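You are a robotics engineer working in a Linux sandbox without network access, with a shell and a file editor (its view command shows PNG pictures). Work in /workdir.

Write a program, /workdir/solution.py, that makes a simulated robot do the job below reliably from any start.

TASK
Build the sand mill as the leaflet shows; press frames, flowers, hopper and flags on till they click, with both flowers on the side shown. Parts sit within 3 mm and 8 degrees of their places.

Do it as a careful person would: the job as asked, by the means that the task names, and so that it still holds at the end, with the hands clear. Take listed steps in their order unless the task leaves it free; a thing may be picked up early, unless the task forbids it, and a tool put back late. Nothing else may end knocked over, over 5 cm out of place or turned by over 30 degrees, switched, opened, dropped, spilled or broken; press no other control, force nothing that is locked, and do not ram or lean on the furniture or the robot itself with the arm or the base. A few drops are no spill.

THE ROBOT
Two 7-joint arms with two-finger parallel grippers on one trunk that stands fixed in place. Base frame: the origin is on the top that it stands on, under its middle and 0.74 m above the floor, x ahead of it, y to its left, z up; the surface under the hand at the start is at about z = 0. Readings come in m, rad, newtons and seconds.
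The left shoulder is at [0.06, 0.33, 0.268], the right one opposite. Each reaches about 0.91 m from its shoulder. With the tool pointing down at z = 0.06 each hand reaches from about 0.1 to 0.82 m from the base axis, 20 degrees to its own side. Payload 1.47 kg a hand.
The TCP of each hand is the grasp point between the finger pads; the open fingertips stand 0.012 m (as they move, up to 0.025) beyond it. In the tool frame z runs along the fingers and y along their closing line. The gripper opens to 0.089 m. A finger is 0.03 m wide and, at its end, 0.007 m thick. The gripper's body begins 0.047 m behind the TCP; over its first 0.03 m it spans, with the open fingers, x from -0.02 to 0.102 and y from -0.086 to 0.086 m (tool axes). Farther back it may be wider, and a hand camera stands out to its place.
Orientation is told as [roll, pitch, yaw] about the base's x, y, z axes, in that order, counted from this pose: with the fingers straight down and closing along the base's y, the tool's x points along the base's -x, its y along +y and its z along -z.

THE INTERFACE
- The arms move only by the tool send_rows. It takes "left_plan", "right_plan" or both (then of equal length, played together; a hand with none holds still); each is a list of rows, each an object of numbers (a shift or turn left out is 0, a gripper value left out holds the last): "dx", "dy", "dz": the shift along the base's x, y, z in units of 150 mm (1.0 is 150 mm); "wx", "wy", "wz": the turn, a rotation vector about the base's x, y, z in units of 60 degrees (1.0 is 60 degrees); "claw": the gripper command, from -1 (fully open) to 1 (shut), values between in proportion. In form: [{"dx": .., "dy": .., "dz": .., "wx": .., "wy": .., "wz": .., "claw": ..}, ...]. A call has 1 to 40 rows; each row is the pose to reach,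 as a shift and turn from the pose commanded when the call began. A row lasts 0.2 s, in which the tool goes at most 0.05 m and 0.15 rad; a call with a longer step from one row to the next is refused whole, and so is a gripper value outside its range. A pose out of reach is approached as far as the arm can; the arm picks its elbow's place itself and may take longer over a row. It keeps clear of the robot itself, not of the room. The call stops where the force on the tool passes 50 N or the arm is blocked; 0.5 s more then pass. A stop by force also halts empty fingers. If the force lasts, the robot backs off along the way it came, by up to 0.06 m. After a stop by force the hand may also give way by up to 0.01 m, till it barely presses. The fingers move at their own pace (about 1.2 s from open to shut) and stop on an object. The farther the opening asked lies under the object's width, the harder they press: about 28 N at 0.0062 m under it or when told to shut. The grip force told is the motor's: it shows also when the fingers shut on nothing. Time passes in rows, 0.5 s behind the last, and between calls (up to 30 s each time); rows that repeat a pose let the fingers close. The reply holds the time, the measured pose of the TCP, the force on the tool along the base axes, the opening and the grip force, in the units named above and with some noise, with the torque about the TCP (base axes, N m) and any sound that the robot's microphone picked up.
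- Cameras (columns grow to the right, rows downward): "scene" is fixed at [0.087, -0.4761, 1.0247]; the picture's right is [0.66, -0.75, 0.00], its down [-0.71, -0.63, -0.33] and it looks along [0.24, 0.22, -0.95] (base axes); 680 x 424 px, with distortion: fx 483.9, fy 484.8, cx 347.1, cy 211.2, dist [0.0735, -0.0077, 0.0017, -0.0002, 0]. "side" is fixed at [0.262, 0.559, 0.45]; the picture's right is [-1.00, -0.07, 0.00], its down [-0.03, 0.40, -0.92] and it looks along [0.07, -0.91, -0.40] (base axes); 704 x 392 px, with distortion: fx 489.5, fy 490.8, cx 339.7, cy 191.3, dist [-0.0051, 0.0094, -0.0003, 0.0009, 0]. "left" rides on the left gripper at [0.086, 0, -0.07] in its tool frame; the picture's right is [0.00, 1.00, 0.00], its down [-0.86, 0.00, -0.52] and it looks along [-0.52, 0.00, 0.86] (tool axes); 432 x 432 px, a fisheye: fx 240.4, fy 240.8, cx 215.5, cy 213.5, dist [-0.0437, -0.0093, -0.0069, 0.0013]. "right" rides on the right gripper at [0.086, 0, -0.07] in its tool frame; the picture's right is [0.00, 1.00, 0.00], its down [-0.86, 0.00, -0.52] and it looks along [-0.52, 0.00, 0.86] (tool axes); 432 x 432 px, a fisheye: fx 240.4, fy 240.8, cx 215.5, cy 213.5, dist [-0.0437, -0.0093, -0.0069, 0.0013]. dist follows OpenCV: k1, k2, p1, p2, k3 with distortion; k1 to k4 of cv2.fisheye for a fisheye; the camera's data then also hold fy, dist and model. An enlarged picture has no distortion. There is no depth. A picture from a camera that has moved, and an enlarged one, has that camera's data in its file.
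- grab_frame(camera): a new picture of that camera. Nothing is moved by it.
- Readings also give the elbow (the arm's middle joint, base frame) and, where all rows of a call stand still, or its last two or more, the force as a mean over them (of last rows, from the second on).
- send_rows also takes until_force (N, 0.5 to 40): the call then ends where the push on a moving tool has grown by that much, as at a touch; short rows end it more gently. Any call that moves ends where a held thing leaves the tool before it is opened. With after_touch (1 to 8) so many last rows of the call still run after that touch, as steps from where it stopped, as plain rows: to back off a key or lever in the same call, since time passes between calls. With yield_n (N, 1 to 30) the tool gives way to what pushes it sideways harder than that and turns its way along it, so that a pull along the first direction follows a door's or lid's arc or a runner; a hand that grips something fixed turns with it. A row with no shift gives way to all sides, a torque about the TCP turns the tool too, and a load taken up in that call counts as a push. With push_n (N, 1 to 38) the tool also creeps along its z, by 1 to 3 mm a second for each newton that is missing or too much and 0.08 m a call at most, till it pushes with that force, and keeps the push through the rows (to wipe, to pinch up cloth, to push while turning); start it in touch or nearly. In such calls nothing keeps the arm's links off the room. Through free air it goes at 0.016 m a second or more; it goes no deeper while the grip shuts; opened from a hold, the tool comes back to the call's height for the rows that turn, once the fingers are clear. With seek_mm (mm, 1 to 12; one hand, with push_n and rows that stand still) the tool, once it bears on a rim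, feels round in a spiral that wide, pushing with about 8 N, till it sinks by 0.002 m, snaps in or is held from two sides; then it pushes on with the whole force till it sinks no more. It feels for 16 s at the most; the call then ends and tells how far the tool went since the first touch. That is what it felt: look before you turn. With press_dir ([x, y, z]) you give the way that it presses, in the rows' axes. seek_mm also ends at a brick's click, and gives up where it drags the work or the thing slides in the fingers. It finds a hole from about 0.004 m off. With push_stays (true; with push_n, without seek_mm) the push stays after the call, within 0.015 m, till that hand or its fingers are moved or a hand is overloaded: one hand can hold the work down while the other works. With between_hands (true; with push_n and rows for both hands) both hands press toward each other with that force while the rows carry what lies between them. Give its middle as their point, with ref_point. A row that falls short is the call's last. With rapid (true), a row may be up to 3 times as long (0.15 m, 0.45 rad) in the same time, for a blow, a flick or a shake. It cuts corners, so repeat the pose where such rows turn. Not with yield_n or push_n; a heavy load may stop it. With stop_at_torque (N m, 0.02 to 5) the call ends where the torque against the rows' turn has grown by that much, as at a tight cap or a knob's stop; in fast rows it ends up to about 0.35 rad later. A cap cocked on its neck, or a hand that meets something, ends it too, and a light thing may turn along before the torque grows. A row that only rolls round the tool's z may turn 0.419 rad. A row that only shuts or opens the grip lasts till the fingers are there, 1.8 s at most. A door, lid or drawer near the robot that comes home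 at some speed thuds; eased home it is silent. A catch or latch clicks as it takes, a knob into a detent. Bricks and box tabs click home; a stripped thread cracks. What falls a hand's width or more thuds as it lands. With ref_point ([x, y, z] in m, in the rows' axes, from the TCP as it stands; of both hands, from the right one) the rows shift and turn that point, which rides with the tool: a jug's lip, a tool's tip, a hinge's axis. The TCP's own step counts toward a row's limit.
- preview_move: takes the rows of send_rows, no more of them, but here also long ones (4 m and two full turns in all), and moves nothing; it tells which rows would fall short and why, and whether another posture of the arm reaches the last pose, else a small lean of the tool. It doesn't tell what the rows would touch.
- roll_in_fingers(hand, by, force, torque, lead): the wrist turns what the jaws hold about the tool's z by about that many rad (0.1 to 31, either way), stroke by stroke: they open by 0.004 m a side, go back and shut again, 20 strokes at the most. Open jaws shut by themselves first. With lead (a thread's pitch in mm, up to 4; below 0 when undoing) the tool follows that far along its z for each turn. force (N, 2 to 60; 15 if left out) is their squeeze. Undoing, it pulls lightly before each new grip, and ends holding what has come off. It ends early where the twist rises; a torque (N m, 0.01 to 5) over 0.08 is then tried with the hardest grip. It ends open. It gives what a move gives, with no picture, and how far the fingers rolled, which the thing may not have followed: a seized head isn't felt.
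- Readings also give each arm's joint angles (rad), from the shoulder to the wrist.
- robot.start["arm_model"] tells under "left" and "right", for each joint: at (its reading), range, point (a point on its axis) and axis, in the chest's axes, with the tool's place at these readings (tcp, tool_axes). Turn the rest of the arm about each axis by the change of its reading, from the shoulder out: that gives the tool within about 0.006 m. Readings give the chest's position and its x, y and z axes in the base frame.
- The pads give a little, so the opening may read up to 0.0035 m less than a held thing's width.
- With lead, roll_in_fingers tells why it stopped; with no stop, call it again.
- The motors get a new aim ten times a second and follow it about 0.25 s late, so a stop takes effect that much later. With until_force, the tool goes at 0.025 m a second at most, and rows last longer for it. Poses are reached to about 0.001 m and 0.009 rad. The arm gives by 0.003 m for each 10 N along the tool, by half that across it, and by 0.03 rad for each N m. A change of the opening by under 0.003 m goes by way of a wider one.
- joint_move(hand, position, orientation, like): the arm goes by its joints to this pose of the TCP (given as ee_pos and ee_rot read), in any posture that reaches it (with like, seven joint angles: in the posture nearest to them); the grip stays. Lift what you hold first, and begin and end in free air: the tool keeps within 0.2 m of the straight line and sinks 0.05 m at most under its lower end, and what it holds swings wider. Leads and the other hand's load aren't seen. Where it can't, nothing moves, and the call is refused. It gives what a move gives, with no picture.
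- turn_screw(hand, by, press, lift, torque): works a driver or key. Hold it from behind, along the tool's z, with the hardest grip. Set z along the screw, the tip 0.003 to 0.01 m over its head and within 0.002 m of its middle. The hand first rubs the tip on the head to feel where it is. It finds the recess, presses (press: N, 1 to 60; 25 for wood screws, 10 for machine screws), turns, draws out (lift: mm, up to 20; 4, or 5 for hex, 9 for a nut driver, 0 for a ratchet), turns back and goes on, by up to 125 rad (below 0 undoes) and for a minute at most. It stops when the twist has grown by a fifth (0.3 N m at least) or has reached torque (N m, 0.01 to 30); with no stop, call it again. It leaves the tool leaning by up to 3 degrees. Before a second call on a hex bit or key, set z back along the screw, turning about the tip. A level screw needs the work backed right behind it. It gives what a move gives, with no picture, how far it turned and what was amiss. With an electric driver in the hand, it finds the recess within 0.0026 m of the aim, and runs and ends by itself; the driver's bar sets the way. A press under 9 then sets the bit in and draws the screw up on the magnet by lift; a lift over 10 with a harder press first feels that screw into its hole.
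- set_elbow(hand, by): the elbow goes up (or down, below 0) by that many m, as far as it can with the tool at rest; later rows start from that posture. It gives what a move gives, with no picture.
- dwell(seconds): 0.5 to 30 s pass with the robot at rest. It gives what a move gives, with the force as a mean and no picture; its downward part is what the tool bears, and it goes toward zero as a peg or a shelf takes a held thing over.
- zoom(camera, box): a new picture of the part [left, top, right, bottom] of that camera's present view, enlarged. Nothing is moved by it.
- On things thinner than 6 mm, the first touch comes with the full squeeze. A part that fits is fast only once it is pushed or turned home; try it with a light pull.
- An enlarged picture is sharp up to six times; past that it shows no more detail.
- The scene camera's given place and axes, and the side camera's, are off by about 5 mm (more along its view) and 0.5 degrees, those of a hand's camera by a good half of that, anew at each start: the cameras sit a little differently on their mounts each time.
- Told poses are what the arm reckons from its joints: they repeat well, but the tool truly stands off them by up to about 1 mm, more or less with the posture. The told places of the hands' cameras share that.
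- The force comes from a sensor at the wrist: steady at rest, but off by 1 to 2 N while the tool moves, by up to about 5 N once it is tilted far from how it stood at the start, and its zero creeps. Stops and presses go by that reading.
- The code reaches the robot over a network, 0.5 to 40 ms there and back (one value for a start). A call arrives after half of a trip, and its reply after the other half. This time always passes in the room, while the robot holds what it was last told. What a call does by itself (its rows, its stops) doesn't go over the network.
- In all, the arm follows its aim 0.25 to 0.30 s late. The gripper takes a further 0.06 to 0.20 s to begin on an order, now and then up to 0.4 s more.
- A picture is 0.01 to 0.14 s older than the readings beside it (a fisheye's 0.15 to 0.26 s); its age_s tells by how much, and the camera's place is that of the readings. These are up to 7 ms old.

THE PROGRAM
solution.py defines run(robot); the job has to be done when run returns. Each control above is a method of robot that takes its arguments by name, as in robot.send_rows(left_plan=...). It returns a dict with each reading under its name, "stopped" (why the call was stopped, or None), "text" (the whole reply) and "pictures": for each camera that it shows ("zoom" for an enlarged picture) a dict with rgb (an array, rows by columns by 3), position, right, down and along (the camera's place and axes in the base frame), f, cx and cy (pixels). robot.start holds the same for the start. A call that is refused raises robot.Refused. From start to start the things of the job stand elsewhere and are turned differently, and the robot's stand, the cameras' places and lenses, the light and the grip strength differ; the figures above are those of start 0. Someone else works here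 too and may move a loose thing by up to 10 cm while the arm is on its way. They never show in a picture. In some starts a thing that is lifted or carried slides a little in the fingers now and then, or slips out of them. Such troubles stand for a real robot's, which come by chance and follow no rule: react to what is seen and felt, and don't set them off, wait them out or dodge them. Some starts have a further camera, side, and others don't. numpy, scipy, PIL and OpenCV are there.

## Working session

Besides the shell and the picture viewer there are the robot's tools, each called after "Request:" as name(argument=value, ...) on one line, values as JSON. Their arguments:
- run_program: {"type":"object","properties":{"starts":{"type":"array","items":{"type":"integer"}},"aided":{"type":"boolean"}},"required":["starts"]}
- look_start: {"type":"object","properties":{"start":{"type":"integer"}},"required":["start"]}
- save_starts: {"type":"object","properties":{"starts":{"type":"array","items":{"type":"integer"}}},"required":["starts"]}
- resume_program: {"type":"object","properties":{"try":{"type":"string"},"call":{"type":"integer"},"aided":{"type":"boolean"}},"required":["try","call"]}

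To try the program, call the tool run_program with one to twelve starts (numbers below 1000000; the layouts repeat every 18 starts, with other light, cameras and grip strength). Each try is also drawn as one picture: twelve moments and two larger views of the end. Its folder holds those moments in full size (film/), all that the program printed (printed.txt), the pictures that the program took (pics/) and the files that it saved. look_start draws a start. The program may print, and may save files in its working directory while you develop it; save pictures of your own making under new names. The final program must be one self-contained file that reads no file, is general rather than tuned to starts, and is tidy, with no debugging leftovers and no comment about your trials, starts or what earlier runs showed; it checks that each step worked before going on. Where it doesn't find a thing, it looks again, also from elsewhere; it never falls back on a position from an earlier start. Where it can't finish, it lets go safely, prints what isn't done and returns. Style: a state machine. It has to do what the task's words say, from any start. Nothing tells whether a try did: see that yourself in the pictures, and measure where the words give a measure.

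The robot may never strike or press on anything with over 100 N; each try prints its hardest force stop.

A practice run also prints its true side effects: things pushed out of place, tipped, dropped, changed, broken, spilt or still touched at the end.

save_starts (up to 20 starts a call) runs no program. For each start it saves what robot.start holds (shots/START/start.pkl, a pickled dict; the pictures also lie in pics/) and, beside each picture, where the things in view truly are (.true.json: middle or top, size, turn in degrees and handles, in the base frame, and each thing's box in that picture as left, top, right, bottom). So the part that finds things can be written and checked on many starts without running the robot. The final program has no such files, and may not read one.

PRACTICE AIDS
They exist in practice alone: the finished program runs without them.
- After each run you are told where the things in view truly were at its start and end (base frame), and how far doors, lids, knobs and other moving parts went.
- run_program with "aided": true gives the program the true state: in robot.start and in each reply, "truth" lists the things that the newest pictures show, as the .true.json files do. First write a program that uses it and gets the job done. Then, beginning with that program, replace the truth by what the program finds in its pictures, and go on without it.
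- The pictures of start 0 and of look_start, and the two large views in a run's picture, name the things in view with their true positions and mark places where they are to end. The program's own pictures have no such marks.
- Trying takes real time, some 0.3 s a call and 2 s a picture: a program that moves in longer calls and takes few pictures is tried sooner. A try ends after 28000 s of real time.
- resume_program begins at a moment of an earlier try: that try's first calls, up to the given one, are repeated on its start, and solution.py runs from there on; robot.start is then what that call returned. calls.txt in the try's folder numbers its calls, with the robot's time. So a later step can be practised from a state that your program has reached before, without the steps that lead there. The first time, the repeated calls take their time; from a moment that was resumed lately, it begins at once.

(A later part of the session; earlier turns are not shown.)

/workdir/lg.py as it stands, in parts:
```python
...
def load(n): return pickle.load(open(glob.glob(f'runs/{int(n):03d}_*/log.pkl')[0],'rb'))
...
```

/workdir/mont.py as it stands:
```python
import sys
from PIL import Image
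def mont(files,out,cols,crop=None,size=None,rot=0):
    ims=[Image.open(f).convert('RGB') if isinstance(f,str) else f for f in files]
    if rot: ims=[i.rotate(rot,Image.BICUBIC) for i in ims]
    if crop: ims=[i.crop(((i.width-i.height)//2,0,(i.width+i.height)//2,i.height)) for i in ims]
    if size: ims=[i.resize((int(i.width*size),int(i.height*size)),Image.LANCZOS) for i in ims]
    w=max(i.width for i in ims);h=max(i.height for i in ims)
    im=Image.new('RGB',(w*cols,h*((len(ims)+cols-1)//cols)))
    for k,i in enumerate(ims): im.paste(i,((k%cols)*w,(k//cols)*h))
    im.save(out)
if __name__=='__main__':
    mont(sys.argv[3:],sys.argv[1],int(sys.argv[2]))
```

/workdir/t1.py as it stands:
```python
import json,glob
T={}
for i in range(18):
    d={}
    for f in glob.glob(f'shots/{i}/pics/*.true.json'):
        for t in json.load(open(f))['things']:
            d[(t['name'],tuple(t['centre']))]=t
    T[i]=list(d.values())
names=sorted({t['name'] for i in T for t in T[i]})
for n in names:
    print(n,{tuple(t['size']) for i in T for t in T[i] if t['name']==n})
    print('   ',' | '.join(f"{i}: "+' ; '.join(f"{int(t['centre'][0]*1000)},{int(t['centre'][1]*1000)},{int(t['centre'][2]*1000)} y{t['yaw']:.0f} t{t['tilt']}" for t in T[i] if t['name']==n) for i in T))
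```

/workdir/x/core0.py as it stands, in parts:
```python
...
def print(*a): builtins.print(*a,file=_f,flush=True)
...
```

```bash
cd /workdir && cat x/mk.sh x/dev.py x/armmodel.py x/man.py x/lib.py x/p8.py o.sh o2.sh
```

```text
cat src/[a-f]_*.py | sed 's/^    unknowns = \[\*bodies/    _fit.views = views\n&/' > solution.py; cat x/dev.py x/armmodel.py x/man.py x/$1.py >> solution.py; python3 -c "import ast;ast.parse(open('solution.py').read())"
# ---- dev harness: logging, picture dumps, resume support
import builtins, pickle, time as _time, os
_f=open('out.txt','w')
_t0=_time.time()
def log(*a): builtins.print(*a,file=_f,flush=True)
def P3(T): return '(%s | %s)'%(' '.join('%.1f'%v for v in T[:3,3]/MM),' '.join('%.1f'%v for v in Rotation.from_matrix(T[:3,:3]).as_euler('xyz',degrees=True)))
def D3(A,B):
    d=gap(A,B);return '[%s | %s]'%(' '.join('%.2f'%v for v in d[0]/MM),' '.join('%.2f'%v for v in d[1]/DEG))
import warnings;warnings.filterwarnings('ignore',message='Gimbal')
_call=Rig.call;_N=[0];_last=[_time.time()]
def _logged(self,control,**k):
    t=_time.time();cpu=t-_last[0]
    try: r=_call(self,control,**k)
    except Trouble as e:
        log('   REFUSED',control,e);raise
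    _N[0]+=1;_last[0]=_time.time()
    h=k.get('hand') or ('left' if 'left_plan' in k else 'right' if 'right_plan' in k else None)
    s=f"   #{_N[0]} t={self.readings['clock']} cpu {cpu:.1f} {control} {h or k.get('camera','')} "+' '.join(f'{a}={b}' for a,b in k.items() if a in('until_force','push_n','seek_mm','yield_n','push_stays'))
    if h:
        H=self.hands[h=='right']
        s+=f" {P3(H.pose@TOOL_DOWN)} F{r[h+'_wrist_force']} M{r[h+'_moment']} w{r[h+'_width']*1000:.1f}/{r[h+'_finger_force']:.0f}"
        s+=" q["+' '.join('%.2f'%a for a in H.posture)+"]"
        if control=='joint_move': s+=f" dq {np.abs(H.posture-k['like']).max():.2f}"
    ex=[l for l in r['text'].split('\n') if l and not l.startswith(('left_','right_','chest','clock','left joints','right joints','truth'))] if control not in('zoom','grab_frame') else []
    if control!='dwell' or ex: log(s,*ex)
    return r
Rig.call=_logged
_fit=fit;_K=[0]
def fit(bodies,views,others=(),**k):
    before=[b.pose for b in bodies];t=_time.time()
    _fit(bodies,views,others,**k);_K[0]+=1
    for b,T in zip(bodies,before): log(f'  fit{_K[0]}',b.pieces[0][0].name,'score %.2f n %d'%(b.score,b.points),P3(b.pose),'moved',D3(T,b.pose),'%.1fs'%(_time.time()-t))
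    ims=[];cover=triangles_of([p for b in bodies for p in b.pieces]+list(others))
    for v in (getattr(_fit,'views',None) or views)[:4]:
        im=v.rgb.copy()
        for b in bodies:
            for u in v.project(Matches(v,b,cover,.001).points): cv2.circle(im,tuple(np.round(u*16).astype(int).tolist()),6,(255,0,255),-1,cv2.LINE_AA,4)
        ims.append(cv2.resize(im,(432,432)))
    if ims: cv2.imwrite(f'fit{_K[0]:03d}.jpg',np.concatenate(ims,1)[...,::-1])
def resumed(robot):
    if 'left' in robot.start['pictures'] and 'right' in robot.start['pictures']: return False
    st=dict(robot.start);st.update(robot.dwell(seconds=0.5));st['pictures']={h:robot.grab_frame(camera=h)['pictures'][h] for h in('left','right')}
    robot.start=st;_N[0]+=3
    return True
I4=np.eye(4)
def at(x,y,z,yaw=0): return pose(np.array([x,y,z])*MM)@turn(EZ*yaw*DEG)
def down(p,yaw,pitch=0): return pose(p)@turn(EZ*yaw*DEG)@TOOL_DOWN@turn(EY*pitch*DEG)
def up(T,d): return moved(T,[0,0,d*MM])
def go(h,T):
    if norm(gap(h.pose,T)[0])<.003 and norm(gap(h.pose,T)[1])<.02: return
    def ok(q):
        b=h.arm.balls(np.linspace(h.posture,q,20)[3:]);return (b[...,1]-b[...,3]).min()>-.505
    Q=[q for q in h.arm.postures(T) if ok(q)];h.jump(Q[0],T)
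def looking(h,target,az,el,dist):
    a=np.array([math.cos(az*DEG)*math.cos(el*DEG),math.sin(az*DEG)*math.cos(el*DEG),-math.sin(el*DEG)]);r=unit(np.cross(EZ,a))
    return pose(np.array(target)-a*dist,np.c_[r,np.cross(a,r),a])@inv(h.mount)
def park(h,B):
    go(h,looking(h,B[:3,3]+[0,0,.08],-90 if h.name=='left' else 105,35 if h.name=='left' else 42,.5))
def calibrate(rig,B):
    V=[]
    for h in rig.hands[::-1]:
        h.glide(up(h.aim,30))
        park(rig.other(h),B)
        for az,d in((180,.24),(90*h.arm.mirror,.34),(-90*h.arm.mirror,.24),(-15*h.arm.mirror,.34)):
            go(h,looking(h,B[:3,3],az,59,d));V.append(rig.close_view(h,apply(B,BASE.skin)))
    b=Body([(BASE,B)],(3,3,.1,.02,.02,2));fit([b],V,cameras=[h.camera for h in rig.hands],reach=4*MM)
    fit([b],V,cameras=[],reach=1*MM)
    for h in rig.hands: log('CAM',h.name,P3(h.camera.error),h.camera.error.tolist())
    for a,c in zip(V,_fit.views): log('  view',D3(a.pose,c.pose))
    return b.pose
def seats(B):
    W=turn(EY*90*DEG)
    return dict(blue0=(TALL_FRAME,B@at(-30,0,16,90)),blue1=(TALL_FRAME,B@at(30,0,16,90)),big=(BIG_WHEEL,B@at(0,0,55.6)@W),floor=(FLOOR,B@at(0,0,96)),
      teal0=(SHORT_FRAME,B@at(-30,0,108,90)),teal1=(SHORT_FRAME,B@at(30,0,108,90)),small=(SMALL_WHEEL,B@at(0,0,138.8)@W),roof=(ROOF,B@at(0,0,170)))
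def pick(rig,h,kind,P,grasp,w,sigma=(3,3,.2,.1,.1,3),others=(),lift=120,hover=150):
    """grasp: function of the part pose -> tool pose"""
    G=grasp(P);go(h,up(G,hover));h.glide(G@shift(z=-.055),width=w)
    b=Body([(kind,P)],sigma);fit([b],[rig.close_view(h,apply(P,kind.skin))],others);P=b.pose;G=grasp(P)
    h.glide(G@shift(z=-.02),G,step=.012);h.grip(0);H=inv(h.pose)@P;log('  H',P3(H))
    if h.width<.002:
        h.glide(up(G,200),width=.088);r=rig.call('grab_frame',camera=h.name);log(r['truth'])
        T=r['truth'];T=T['things'] if isinstance(T,dict) else T
        t=[t for t in T if kind.name in t['name']][0];return pick(rig,h,kind,at(t['centre'][0]/MM,t['centre'][1]/MM,0,t['yaw']),grasp,w,sigma,others,lift,hover)
    h.glide(up(G,25),step=.006);h.glide(up(G,lift));return H
def align(rig,h,kind,H,goal,mill,back,axis=EZ,hover=90,n=1,sig=(1.5,.5,1.5,.4,1.5,.4)):
    go(h,moved(goal,axis*hover*MM)@inv(H));h.glide(moved(goal,axis*(back+3)*MM)@inv(H))
    for it in range(n):
        P=h.pose@H;pts=np.r_[apply(P,kind.skin),apply(goal,kind.skin)]
        V=[rig.close_view(h,pts,.035),rig.close_view(rig.other(h),pts,.035)]
        if V[1] is None: V=V[:1]
        else: V[1].sigma=(1.5,1.5,1.5,.2,.2,.2)
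        a=Body([(kind,P)],sig,frame=h.pose);m=Body(mill,(1.5,1.5,.3,.03,.03,1),frame=pose(goal[:3,3]));rel=inv(m.pose)@goal
        fit([a,m],V,reach=2*MM);H=inv(h.pose)@a.pose;mill[:]=m.pieces;goal=m.pose@rel;log('  H',P3(H),'other view',D3(V[-1].pose,_fit.views[-1].pose))
        h.glide(moved(goal,axis*back*MM)@inv(H),step=.002)
    return H,goal
def depth(h,H,goal): log('  AT',P3(inv(goal)@h.pose@H))
def check(rig,h,kind,goal,mill):
    pts=apply(goal,kind.skin);V=[v for v in [rig.close_view(h,pts,.03),rig.close_view(rig.other(h),pts,.03)] if v];V[-1].sigma=(1.5,1.5,1.5,.2,.2,.2)
    a=Body([(kind,goal)],(2,2,2,3,3,3));m=Body(mill,(1.5,1.5,.3,.03,.03,1),frame=pose(goal[:3,3]));rel=inv(m.pose)@goal
    fit([a,m],V);mill[:]=m.pieces;log('  CHECK',kind.name,P3(inv(m.pose@rel)@a.pose));mill.append((kind,a.pose))
def dump(mill): log('MILL=['+','.join(f'({[k for k,v in globals().items() if v is kind][0]},np.array({T.round(5).tolist()}))' for kind,T in mill)+']')
def yawof(v): return heading(v)/DEG
def start11(robot):
    resumed(robot);rig=Rig(robot);rig.hands[0].camera.error=np.array([[0.9999998936430782, 0.0001922041152495691, -0.00041925101098779736, -0.0001537180644820482], [-0.00019127584871769739, 0.9999975329653178, 0.0022130243621153777, -0.0008123306078243434], [0.00041967532907064773, -0.0022129439341519778, 0.9999974633726638, -0.0015152861582898493], [0.0, 0.0, 0.0, 1.0]]);rig.hands[1].camera.error=np.array([[0.9999916327931051, 0.003777276731508473, -0.00157051719926153, 0.0012851236871307165], [-0.003780414629541764, 0.999990854474379, -0.0019998582025276355, -0.0011732442549039772], [0.001562948818201575, 0.0020057786754962767, 0.9999967670162225, 0.005392460281052909], [0.0, 0.0, 0.0, 1.0]])@shift(z=-.0015);return rig
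def truth(rig,cam='right'):
    T=rig.call('grab_frame',camera=cam)['truth'];return T['things'] if isinstance(T,dict) else T
def tower(rig,B):
    L,R=rig.hands;mill=[(BASE,B)]+list(seats(B).values());pts=np.concatenate([apply(T,k.skin) for k,T in mill])
    V=[rig.close_view(h,pts) for h in rig.hands];m=Body(mill,(3,3,.1,.02,.02,2));fit([m],V,reach=4*MM);return m.pieces
def st(h,T,B,tag=''):
    h.rows([T]*3);t=h.rig.readings['text']
    log('>',tag,P3(inv(B)@h.pose),np.round(h.force@B[:3,:3],1),np.round(h.rig.other(h).force@B[:3,:3],1),re.findall('heard.*',t))
np.set_printoptions(suppress=True)
def straight(h,G,B,zs,D=[]):
    off=np.zeros(3)
    for z in zs:
        T=moved(up(G,z),off);h.rows([T]*3);D.append((h.name,h.posture,T,h.pose,h.force,h.reading('moment')))
        log('>',z,np.round((h.pose[:3,3]-G[:3,3])@B[:3,:3]/MM,1),np.round(h.force@B[:3,:3],1),re.findall('heard.*',h.rig.readings['text']))
        off[:2]+=0.8*(G[:2,3]-h.pose[:2,3])
    pickle.dump(D,open('D.pkl','wb'))
def loaded(h,G,F,lever=None):
    by,v=h.arm.give(h.posture,np.array(F,float),G[:3,2]*.025 if lever is None else lever);return moved(G,by,v)
def heard(rig): return ','.join(re.findall('heard: (.*)',rig.readings['text']))
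import glob,pickle,json,sys,time
exec(''.join(open(f).read() for f in sorted(glob.glob('/workdir/src/*.py'))))
np.set_printoptions(suppress=True,precision=3,linewidth=170)
def start(i): return pickle.load(open(f'/workdir/shots/{i}/start.pkl','rb'))
def arms(i):
    s=start(i);c=pose(s["chest position"], np.array(s["chest axes"]).T);return {h:Arm(s['arm_model'][h],c) for h in('left','right')}
def P3(T): return '(%s | %s)'%(' '.join('%.1f'%v for v in T[:3,3]/MM),' '.join('%.1f'%v for v in Rotation.from_matrix(T[:3,:3]).as_euler('xyz',degrees=True)))
def D3(A,B):
    d=gap(A,B);return '[%s | %s]'%(' '.join('%.2f'%v for v in d[0]/MM),' '.join('%.2f'%v for v in d[1]/DEG))
import warnings;warnings.filterwarnings('ignore',message='Gimbal')
def prefix(robot):
    rig=start11(robot);L,R=rig.hands
    mill=tower(rig,at(316.5,-58,0,-87.2));B=mill[0][1]
    # re-press through the roof
    G=down(apply(B,[0,0,.182+tip_reach(.035)]),93);R0=R.aim
    P=at(310,-366,23,-105)
    go(R,looking(R,P[:3,3],60,65,.25));v=rig.close_view(R,apply(P,FLOWER.skin))
    bs=[Body([(FLOWER,P@turn(EZ*a*DEG))],(2,2,1,.2,.2,5)) for a in(0,30)]
    for b in bs: fit([b],[v])
    P=max(bs,key=lambda b:b.score).pose
    P=min((P@turn(EZ*60*k*DEG) for k in range(6)),key=lambda T:abs(wrap(heading(T[:3,0])-80*DEG)))
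    g=shift(z=.0115)@turn(EZ*math.pi)@TOOL_DOWN@turn(EY*-20*DEG)@shift(z=.008-tip_reach(.037))
    G=P@g;log(P3(G),G[:3,:3].round(2))
    go(R,G@shift(z=-.06));R.glide(G@shift(z=-.03),width=.055);R.glide(G,step=.008);R.grip(0);H=inv(R.pose)@P
    R.glide(up(G,20),step=.005);R.glide(up(G,120))
    goal=B@at(41,0,55.6)@turn(EY*90*DEG)@turn(EZ*math.pi);log(P3(goal@inv(H)),(goal@inv(H))[:3,:3].round(2))
    go(L,looking(L,goal[:3,3],-30,30,.3))
    H,goal=align(rig,R,FLOWER,H,goal,mill,10,axis=B[:3,0],hover=50,n=1,sig=(1.5,.5,1.5,.5,3,.5))
    return rig,L,R,mill,H,goal
d=$(ls -d runs/${1:-}* | tail -1); cut -c1-400 $d/out.txt
sh o.sh $1 | grep -E "${2:-until|push_n|fit|AT|CHECK|  H|heard|stopp|REFUS|^>}" | sed 's/stopped in row.*/STOP/; s/cpu [0-9.]* send_rows//; s/ q\[[^]]*\]//' | cut -c1-180
```

View /workdir/a.png

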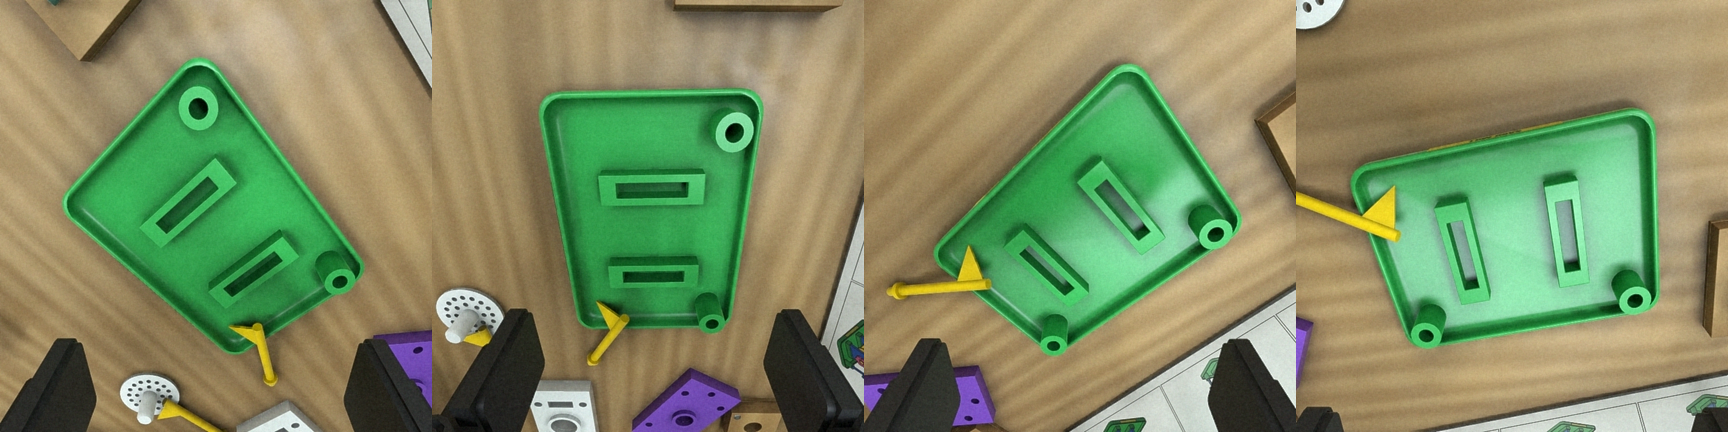

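```bash
cd /workdir && python3 mont.py m0.png 3 shots/0/pics/*scene.png shots/2/pics/*scene.png shots/5/pics/*scene.png shots/7/pics/*scene.png shots/10/pics/*scene.png shots/15/pics/*scene.png && python3 t1.py | cut -c1-420; ls runs; ls runs/011*/ | head -30
```

```text
blue toy rake {(0.032, 0.008, 0.088)}
    0: 390,-628,48 y-90 t0 | 1: 390,-378,48 y-90 t0 | 2: 340,-378,48 y-90 t0 | 3: 340,-378,48 y-90 t0 | 4: 390,-628,48 y-90 t0 | 5: 390,-378,48 y-90 t0 | 6: 390,-478,48 y-90 t0 | 7: 340,-378,48 y-90 t0 | 8: 390,-428,48 y-90 t0 | 9: 390,-428,48 y-90 t0 | 10: 290,-378,48 y-90 t0 | 11: 390,-428,48 y-90 t0 | 12: 390,-428,48 y-90 t0 | 13: 390,-728,48 y-90 t0 | 14: 340,-378,48 y-90 t0 | 15: 390,-428,48 y-90 t0 | 16: 390,-4
green mill base {(0.16, 0.115, 0.028)}
    0: 350,-245,14 y-89 t0 | 1: 303,-41,14 y179 t0 | 2: 257,12,14 y3 t0 | 3: 271,-31,14 y-91 t0 | 4: 248,-269,14 y-93 t0 | 5: 244,-53,14 y-96 t0 | 6: 263,-118,14 y-180 t0 | 7: 261,-46,14 y164 t0 | 8: 360,-91,14 y-142 t0 | 9: 349,-57,14 y-96 t0 | 10: 168,18,14 y-3 t0 | 11: 315,-55,14 y-87 t0 | 12: 390,-103,14 y-113 t0 | 13: 320,-357,14 y-94 t0 | 14: 225,-44,14 y-56 t0 | 15: 263,-97,14 y-18 t0 | 16: 306,-65,14 y-70 t0 
orange mill wheel {(0.048, 0.047, 0.083)}
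    0: 269,58,23 y180 t90 | 1: 260,306,23 y-160 t90 | 2: 195,294,23 y180 t90 | 3: 268,274,23 y-174 t90 | 4: 139,-59,23 y-152 t90 | 5: 207,263,23 y179 t90 | 6: 214,150,23 y-155 t90 | 7: 247,295,23 y-174 t90 | 8: 251,262,23 y157 t90 | 9: 174,197,23 y-168 t90 | 10: 175,320,23 y175 t90 | 11: 215,213,23 y-160 t90 | 12: 218,219,23 y-164 t90 | 13: 187,-140,23 y-170 t90 | 14: 244,307,23 y171 t90 | 15: 146,174,23 y-165 t90 | 
pink flower {(0.04, 0.037, 0.015)}
    0: 326,-595,30 y-84 t0 ; 270,-613,30 y-90 t0 | 1: 341,-340,30 y-70 t0 ; 273,-369,30 y-101 t0 | 2: 220,-312,30 y-90 t0 ; 290,-362,30 y-78 t0 | 3: 283,-338,30 y-113 t0 ; 220,-378,30 y-90 t0 | 4: 295,-567,30 y-97 t0 ; 270,-628,30 y-90 t0 | 5: 329,-316,30 y-91 t0 ; 270,-378,30 y-90 t0 | 6: 286,-423,30 y-91 t0 ; 269,-478,30 y-88 t0 | 7: 241,-318,30 y-96 t0 ; 234,-378,30 y-88 t0 | 8: 285,-368,30 y-85 t0 ; 270,-428,30 y
purple mill roof {(0.1, 0.058, 0.016)}
    0: 382,-444,8 y57 t0 | 1: 367,-206,8 y-84 t0 | 2: 308,-175,8 y-117 t0 | 3: 316,-231,8 y-2 t0 | 4: 374,-465,8 y-94 t0 | 5: 349,-215,8 y68 t0 | 6: 355,-303,8 y-91 t0 | 7: 282,-207,8 y-88 t0 | 8: 149,-26,8 y5 t0 | 9: 325,-236,8 y12 t0 | 10: 316,-105,8 y117 t0 | 11: 357,-218,8 y-6 t0 | 12: 199,-130,8 y162 t0 | 13: 291,-567,8 y-83 t0 | 14: 487,-303,8 y70 t0 | 15: 518,-417,8 y-98 t0 | 16: 356,-246,8 y-83 t0 | 17: 319,-
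red toy spade {(0.03, 0.008, 0.098)}
    0: 390,-562,53 y-90 t0 | 1: 390,-312,53 y-90 t0 | 2: 340,-312,53 y-90 t0 | 3: 340,-312,53 y-90 t0 | 4: 390,-562,53 y-90 t0 | 5: 390,-312,53 y-90 t0 | 6: 390,-412,53 y-90 t0 | 7: 340,-312,53 y-90 t0 | 8: 390,-362,53 y-90 t0 | 9: 390,-362,53 y-90 t0 | 10: 290,-312,53 y-90 t0 | 11: 390,-362,53 y-90 t0 | 12: 390,-362,53 y-90 t0 | 13: 390,-662,53 y-90 t0 | 14: 340,-312,53 y-90 t0 | 15: 390,-362,53 y-90 t0 | 16: 390,-3
short teal frame {(0.008, 0.056, 0.079)}
    0: 395,-10,46 y-90 t0 ; 395,-110,46 y-90 t0 | 1: 395,240,46 y-90 t0 ; 395,140,46 y-90 t0 | 2: 345,240,46 y-90 t0 ; 345,140,46 y-90 t0 | 3: 345,240,46 y-90 t0 ; 345,140,46 y-90 t0 | 4: 395,-10,46 y-90 t0 ; 395,-110,46 y-90 t0 | 5: 395,240,46 y-90 t0 ; 395,140,46 y-90 t0 | 6: 395,140,46 y-90 t0 ; 395,40,46 y-90 t0 | 7: 345,240,46 y-90 t0 ; 345,140,46 y-90 t0 | 8: 395,190,46 y-90 t0 ; 395,90,46 y-90 t0 | 9: 395,190,
tall blue frame {(0.008, 0.056, 0.097)}
    0: 395,40,55 y-90 t0 ; 395,-60,55 y-90 t0 | 1: 395,290,55 y-90 t0 ; 395,190,55 y-90 t0 | 2: 345,290,55 y-90 t0 ; 345,190,55 y-90 t0 | 3: 345,290,55 y-90 t0 ; 345,190,55 y-90 t0 | 4: 395,40,55 y-90 t0 ; 395,-60,55 y-90 t0 | 5: 395,290,55 y-90 t0 ; 395,190,55 y-90 t0 | 6: 395,190,55 y-90 t0 ; 395,90,55 y-90 t0 | 7: 345,290,55 y-90 t0 ; 345,190,55 y-90 t0 | 8: 395,240,55 y-90 t0 ; 395,140,55 y-90 t0 | 9: 395,240,55 
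white mill floor {(0.1, 0.058, 0.016)}
    0: 265,-455,8 y-90 t0 | 1: 267,-201,8 y-83 t0 | 2: 108,-70,8 y-113 t0 | 3: 121,-71,8 y-16 t0 | 4: 206,-432,8 y-53 t0 | 5: 422,-47,8 y60 t0 | 6: 188,-308,8 y-146 t0 | 7: 98,-198,8 y172 t0 | 8: 297,-266,8 y-93 t0 | 9: 78,-189,8 y-90 t0 | 10: 95,-129,8 y95 t0 | 11: 184,-161,8 y-100 t0 | 12: 209,-255,8 y-131 t0 | 13: 148,-475,8 y156 t0 | 14: -2,-116,8 y21 t0 | 15: 301,-250,8 y-78 t0 | 16: 179,-265,8 y-18 t0 | 17: 167
white sieve {(0.05, 0.049, 0.028)}
    0: 208,-321,14 y-178 t0 | 1: 431,52,14 y-86 t0 | 2: 401,-39,14 y-159 t0 | 3: 144,262,14 y-162 t0 | 4: 456,-233,14 y-13 t0 | 5: 408,75,14 y53 t0 | 6: 425,-94,14 y-1 t0 | 7: 475,337,14 y-63 t0 | 8: 503,184,14 y-96 t0 | 9: 212,-10,14 y157 t0 | 10: 306,6,14 y-138 t0 | 11: 436,-135,14 y-66 t0 | 12: 195,1,14 y-4 t0 | 13: 168,-380,14 y22 t0 | 14: 420,30,14 y63 t0 | 15: 454,-129,14 y63 t0 | 16: 458,-42,14 y-76 t0 | 17: 1
yellow flag {(0.011, 0.032, 0.081)}
    0: 209,-373,5 y18 t89 ; 307,-336,7 y-8 t76 | 1: 214,-200,10 y-35 t79 ; 179,-65,4 y-32 t92 | 2: 157,-413,4 y-8 t92 ; 487,-331,4 y18 t92 | 3: 250,-216,5 y-20 t79 ; 314,-150,4 y-98 t92 | 4: 479,-553,4 y-63 t92 ; 185,-578,15 y156 t92 | 5: 162,-279,15 y-40 t92 ; 465,-133,4 y37 t92 | 6: 208,-501,4 y6 t92 ; 508,-533,4 y-76 t92 | 7: 355,-194,12 y-39 t76 ; 407,-433,4 y-137 t92 | 8: 159,-237,4 y-164 t92 ; 232,-383,16 y-37 
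yellow mill wheel {(0.064, 0.062, 0.083)}
    0: 153,-165,31 y173 t90 | 1: 189,115,31 y164 t90 | 2: 215,161,31 y160 t90 | 3: 114,97,31 y-177 t90 | 4: 261,-121,31 y170 t90 | 5: 245,138,31 y-176 t90 | 6: 183,15,31 y-143 t90 | 7: 198,133,31 y-153 t90 | 8: 282,66,31 y-175 t90 | 9: 268,91,31 y-174 t90 | 10: 197,138,31 y179 t90 | 11: 291,95,31 y-175 t90 | 12: 274,106,31 y-168 t90 | 13: 159,-251,31 y176 t90 | 14: 155,144,31 y-152 t90 | 15: 217,52,31 y174 t90 | 16: 
002_start0
003_start0
004_start0
005_start0
006_start0
007_start11
008_start11
009_start11
010_start13
011_start11
012_start11
013_start11
014_start11
015_start11
016_start11
017_start11
018_start11
019_start11
020_start11
021_start11
022_start11
023_start11
024_start11
025_start11
026_start11
calls.txt
film
film.png
fit001.jpg
fit002.jpg
fit003.jpg
fit004.jpg
fit005.jpg
fit006.jpg
fit007.jpg
fit008.jpg
fit009.jpg
fit010.jpg
fit011.jpg
fit012.jpg
fit013.jpg
fit014.jpg
fit015.jpg
fit016.jpg
out.txt
pics
printed.txt
solution.py
```

View /workdir/m0.png

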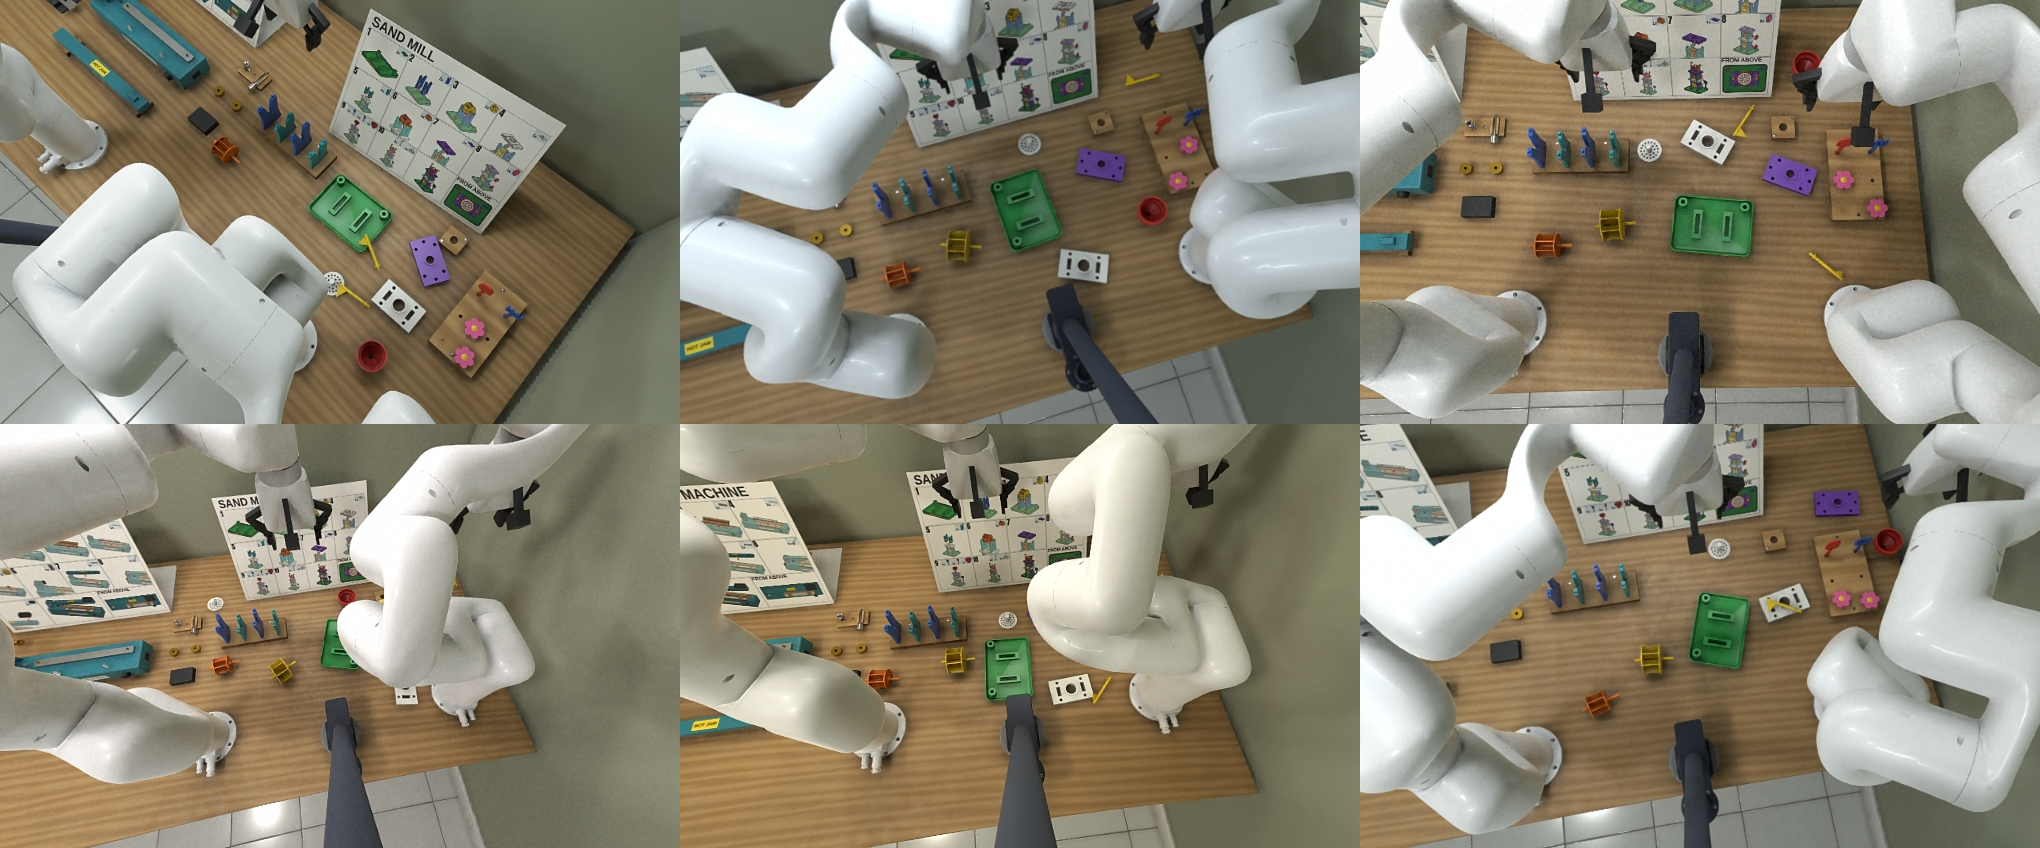

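```bash
cd /workdir && cat > x/tr.py <<'EOF'
import json,glob
def truth(i):
    out={}
    for f in glob.glob(f'/workdir/shots/{i}/pics/*.true.json'):
        T=json.load(open(f));T=T['things'] if isinstance(T,dict) else T
        for t in T: out[(t['name'],tuple(t.get('centre',t.get('top',[0]))))]=t
    return list(out.values())
if __name__=='__main__':
  short={'green mill base':'B','orange mill wheel':'ow','yellow mill wheel':'yw','purple mill roof':'roof','white mill floor':'fl','white sieve':'sv','yellow flag':'flag','pink flower':'flw','red toy spade':'sp'}
  for i in range(18):
    print(i,' '.join('%s(%d,%d|%d)'%(short[t['name']],t['centre'][0]*1000,t['centre'][1]*1000,t['yaw']) for t in sorted(truth(i),key=lambda t:t['name']) if t['name'] in short))
  print(sorted({t['name'] for i in range(18) for t in truth(i)}))
EOF
python3 x/tr.py; cat runs/011*/printed.txt | head -5; ls runs/003*/ runs/003*/pics | head -30; python3 -c "
import json,glob
T=json.load(open(glob.glob('shots/0/pics/*scene.true.json')[0]));print(type(T));print(str(T)[:1500])"
```

```text
0 B(350,-245|-89) ow(269,58|180) flw(326,-595|-84) flw(270,-613|-90) roof(382,-444|57) sp(390,-562|-90) fl(265,-455|-90) sv(208,-321|-178) flag(209,-373|18) flag(307,-336|-8) yw(153,-165|173)
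1 B(303,-41|179) ow(260,306|-160) flw(341,-340|-70) flw(273,-369|-101) roof(367,-206|-84) sp(390,-312|-90) fl(267,-201|-83) sv(431,52|-86) flag(214,-200|-35) flag(179,-65|-32) yw(189,115|164)
2 B(257,12|3) ow(195,294|180) flw(220,-312|-90) flw(290,-362|-78) roof(308,-175|-117) sp(340,-312|-90) fl(108,-70|-113) sv(401,-39|-159) flag(157,-413|-8) flag(487,-331|18) yw(215,161|160)
3 B(271,-31|-91) ow(268,274|-174) flw(283,-338|-113) flw(220,-378|-90) roof(316,-231|-2) sp(340,-312|-90) fl(121,-71|-16) sv(144,262|-162) flag(250,-216|-20) flag(314,-150|-98) yw(114,97|-177)
4 B(248,-269|-93) ow(139,-59|-152) flw(295,-567|-97) flw(270,-628|-90) roof(374,-465|-94) sp(390,-562|-90) fl(206,-432|-53) sv(456,-233|-13) flag(479,-553|-63) flag(185,-578|156) yw(261,-121|170)
5 B(244,-53|-96) ow(207,263|179) flw(329,-316|-91) flw(270,-378|-90) roof(349,-215|68) sp(390,-312|-90) fl(422,-47|60) sv(408,75|53) flag(162,-279|-40) flag(465,-133|37) yw(245,138|-176)
6 B(263,-118|-180) ow(214,150|-155) flw(286,-423|-91) flw(269,-478|-88) roof(355,-303|-91) sp(390,-412|-90) fl(188,-308|-146) sv(425,-94|-1) flag(208,-501|6) flag(508,-533|-76) yw(183,15|-143)
7 B(261,-46|164) ow(247,295|-174) flw(241,-318|-96) flw(234,-378|-88) roof(282,-207|-88) sp(340,-312|-90) fl(98,-198|172) sv(475,337|-63) flag(355,-194|-39) flag(407,-433|-137) yw(198,133|-153)
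8 B(360,-91|-142) ow(251,262|157) flw(285,-368|-85) flw(270,-428|-90) roof(149,-26|5) sp(390,-362|-90) fl(297,-266|-93) sv(503,184|-96) flag(159,-237|-164) flag(232,-383|-37) yw(282,66|-175)
9 B(349,-57|-96) ow(174,197|-168) flw(288,-372|-91) flw(270,-428|-90) roof(325,-236|12) sp(390,-362|-90) fl(78,-189|-90) sv(212,-10|157) flag(240,-385|176) flag(446,-272|160) yw(268,91|-174)
10 B(168,18|-3) ow(175,320|175) flw(195,-319|-92) flw(170,-378|-90) roof(316,-105|117) sp(290,-312|-90) fl(95,-129|95) sv(306,6|-138) flag(355,-452|-85) flag(90,-201|-135) yw(197,138|179)
11 B(315,-55|-87) ow(215,213|-160) flw(310,-366|-105) flw(270,-428|-90) roof(357,-218|-6) sp(390,-362|-90) fl(184,-161|-100) sv(436,-135|-66) flag(488,-81|-30) flag(300,-254|38) yw(291,95|-175)
12 B(390,-103|-113) ow(218,219|-164) flw(308,-367|-98) flw(270,-428|-90) roof(199,-130|162) sp(390,-362|-90) fl(209,-255|-131) sv(195,1|-4) flag(198,-461|92) flag(229,-194|84) yw(274,106|-168)
13 B(320,-357|-94) ow(187,-140|-170) flw(340,-664|-93) flw(270,-728|-90) roof(291,-567|-83) sp(390,-662|-90) fl(148,-475|156) sv(168,-380|22) flag(205,-652|100) flag(153,-719|101) yw(159,-251|176)
14 B(225,-44|-56) ow(244,307|171) flw(270,-317|-81) flw(220,-378|-90) roof(487,-303|70) sp(340,-312|-90) fl(-2,-116|21) sv(420,30|63) flag(515,-321|-105) flag(415,-208|-157) yw(155,144|-152)
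15 B(263,-97|-18) ow(146,174|-165) flw(283,-369|-88) flw(270,-428|-90) roof(518,-417|-98) sp(390,-362|-90) fl(301,-250|-78) sv(454,-129|63) flag(284,-241|-30) flag(193,-367|-130) yw(217,52|174)
16 B(306,-65|-70) ow(213,244|-150) flw(270,-362|-90) flw(324,-413|-85) roof(356,-246|-83) sp(390,-362|-90) fl(179,-265|-18) sv(458,-42|-76) flag(276,-218|169) flag(363,-305|113) yw(224,114|-172)
17 B(292,-51|-88) ow(169,230|-175) flw(220,-362|-90) flw(287,-417|-64) roof(319,-253|-92) sp(340,-362|-90) fl(167,-230|-84) sv(126,-62|-16) flag(412,-125|-164) flag(259,-198|-53) yw(155,107|160)
['blue toy rake', 'green mill base', 'orange mill wheel', 'pink flower', 'purple mill roof', 'red toy spade', 'short teal frame', 'tall blue frame', 'white mill floor', 'white sieve', 'yellow flag', 'yellow mill wheel']
runs/003_start0/:
calls.txt
film
film.png
pics
printed.txt
solution.py

runs/003_start0/pics:
000_left.json
000_left.png
000_right.json
000_right.png
000_scene.json
000_scene.png
000_side.json
000_side.png
001_zoom.json
001_zoom.png
002_zoom.json
002_zoom.png
003_zoom.json
003_zoom.png
004_zoom.json
004_zoom.png
005_zoom.json
005_zoom.png
006_zoom.json
006_zoom.png
007_zoom.json
<class 'dict'>
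{'time_s': 0.0, 'things': [{'name': 'green mill base', 'centre': [0.35, -0.245, 0.014], 'size': [0.16, 0.115, 0.028], 'yaw': -89.0, 'tilt': 0, 'foot_top_z': [0.0, 0.028], 'box': [308, 174, 392, 253]}, {'name': 'white mill floor', 'centre': [0.265, -0.455, 0.008], 'size': [0.1, 0.058, 0.016], 'yaw': -90.0, 'tilt': 0, 'foot_top_z': [0.0, 0.016], 'box': [371, 279, 426, 333]}, {'name': 'purple mill roof', 'centre': [0.382, -0.444, 0.008], 'size': [0.1, 0.058, 0.016], 'yaw': 57.0, 'tilt': 0, 'foot_top_z': [0.0, 0.016], 'box': [409, 235, 450, 287]}, {'name': 'yellow mill wheel', 'centre': [0.153, -0.165, 0.031], 'size': [0.064, 0.062, 0.083], 'yaw': 173.0, 'tilt': 90, 'foot_top_z': [-0.007, 0.069]}, {'name': 'orange mill wheel', 'centre': [0.269, 0.058, 0.023], 'size': [0.048, 0.047, 0.083], 'yaw': 180.0, 'tilt': 90, 'foot_top_z': [-0.005, 0.052], 'box': [211, 137, 240, 164]}, {'name': 'red toy spade', 'centre': [0.39, -0.562, 0.053], 'size': [0.03, 0.008, 0.098], 'yaw': -90.0, 'tilt': 0, 'foot_top_z': [0.004, 0.102], 'box': [476, 283, 494, 297]}, {'name': 'blue toy rake', 'centre': [0.39, -0.628, 0.048], 'size': [0.032, 0.008, 0.088], 'yaw': -90.0, 'tilt': 0, 'foot_top_z': [0.004, 0.092], 'box': [503, 306, 524, 320]}, {'name': 'white sieve', 'centre': [0.208, -0.321, 0.014], 'size': [0.05, 0.049, 0.028], 'yaw': -178.0, 'tilt': 0, 'foot_top_z': [0.0, 0.028], 'box': [324, 272, 344, 296]}, {'name': 'tall blue frame', 'centre': [0.395, 0.04, 0.055], 'size': [0.008, 0.056, 0.097], 'yaw
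```

```bash
cd /workdir && ls runs/002*/pics | head -20; cat x/e5.py | head -60
```

```text
000_left.json
000_left.png
000_right.json
000_right.png
000_scene.json
000_scene.png
000_side.json
000_side.png
001_zoom.json
001_zoom.png
002_zoom.json
002_zoom.png
def run(robot):
    rig=start11(robot);L,R=rig.hands
    B=at(314.8,-55,-.3,-86.9);mill=[(BASE,B)]+[seats(B)[k] for k in('blue0','blue1','big')]
    def frame(key,y,top):
        kind=seats(B)[key][0]
        H=pick(rig,L,kind,at(395,y,17),lambda P:down(P[:3,3]+[0,0,top*MM],180+yawof(P[:3,0])),.028,sigma=(2,2,.5,.7,.7,1),lift=200)
        H,goal=align(rig,L,kind,H,seats(mill[0][1])[key][1],mill,13,hover=90)
        L.push(-EZ*.017,3,step=.001);depth(L,H,goal)
        L.push(-EZ*.010,20,step=.001);depth(L,H,goal)
        L.glide(goal@inv(H));L.grip(.028);L.glide(up(L.aim,50));check(rig,L,kind,goal,mill);L.glide(up(L.aim,60))
    def wheel(key,P,r):
        kind=seats(B)[key][0]
        H=pick(rig,L,kind,P@turn(EX*-90*DEG)@shift(z=-.0055),lambda P:down(P[:3,3]+[0,0,tip_reach(2*r)-.6*r],yawof(P[:3,2])+180),2*r+.016,sigma=(3,3,.5,.3,.3,3),lift=220)
        goal=seats(mill[0][1])[key][1];goal=goal@turn(EZ*heading(inv(goal)[:3,:3]@EZ))@turn(-EZ*heading(inv(H)[:3,:3]@-EZ))
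        H,goal=align(rig,L,kind,H,goal,mill,r/MM+25,hover=130,sig=(1,1,1.5,.01,1,1))
        L.push(-EZ*(r+.028),2,step=.002);depth(L,H,goal)
        L.grip(2*r+.016);L.glide(up(L.aim,80));check(rig,L,kind,goal,mill);L.glide(up(L.aim,60))
    def plate(key,P,dyaw,R,L):
        kind=seats(B)[key][0];park(L,B)
        H=pick(rig,R,kind,P,lambda P:down(P[:3,3]+[0,0,tip_reach(.058)+.002],yawof(P[:3,0])+dyaw),.076,lift=240)
        H,goal=align(rig,R,kind,H,seats(mill[0][1])[key][1],mill,11,hover=70,sig=(1.5,.5,.7,.3,.7,.3))
        R.push(-EZ*.015,3,step=.001);depth(R,H,goal)
        R.push(-EZ*.006,10,step=.001);depth(R,H,goal)
        R.glide(goal@inv(H));R.grip(.076);R.glide(up(R.aim,60));check(rig,R,kind,goal,mill);R.grip(.088);park(R,B)
    plate('floor',at(184,-161,0,-100),180,L,R);dump(mill)
    frame('teal0',190,55);frame('teal1',90,55);wheel('small',at(215,213,23.5,-160),.024);plate('roof',at(357,-218,0,-6),180,R,L);dump(mill)
```

```bash
cd /workdir && python3 mont.py m1.png 2 runs/002*/pics/00[12]_zoom.png; ls runs/011*/film | head -20; cat runs/011*/printed.txt | head; python3 mont.py m2.png 4 runs/003*/pics/00[1-8]_zoom.png
```

```text
00_151s.png
01_159s.png
02_178s.png
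03_187s.png
04_198s.png
05_209s.png
06_233s.png
07_248s.png
08_262s.png
09_276s.png
10_307s.png
11_321s.png
```

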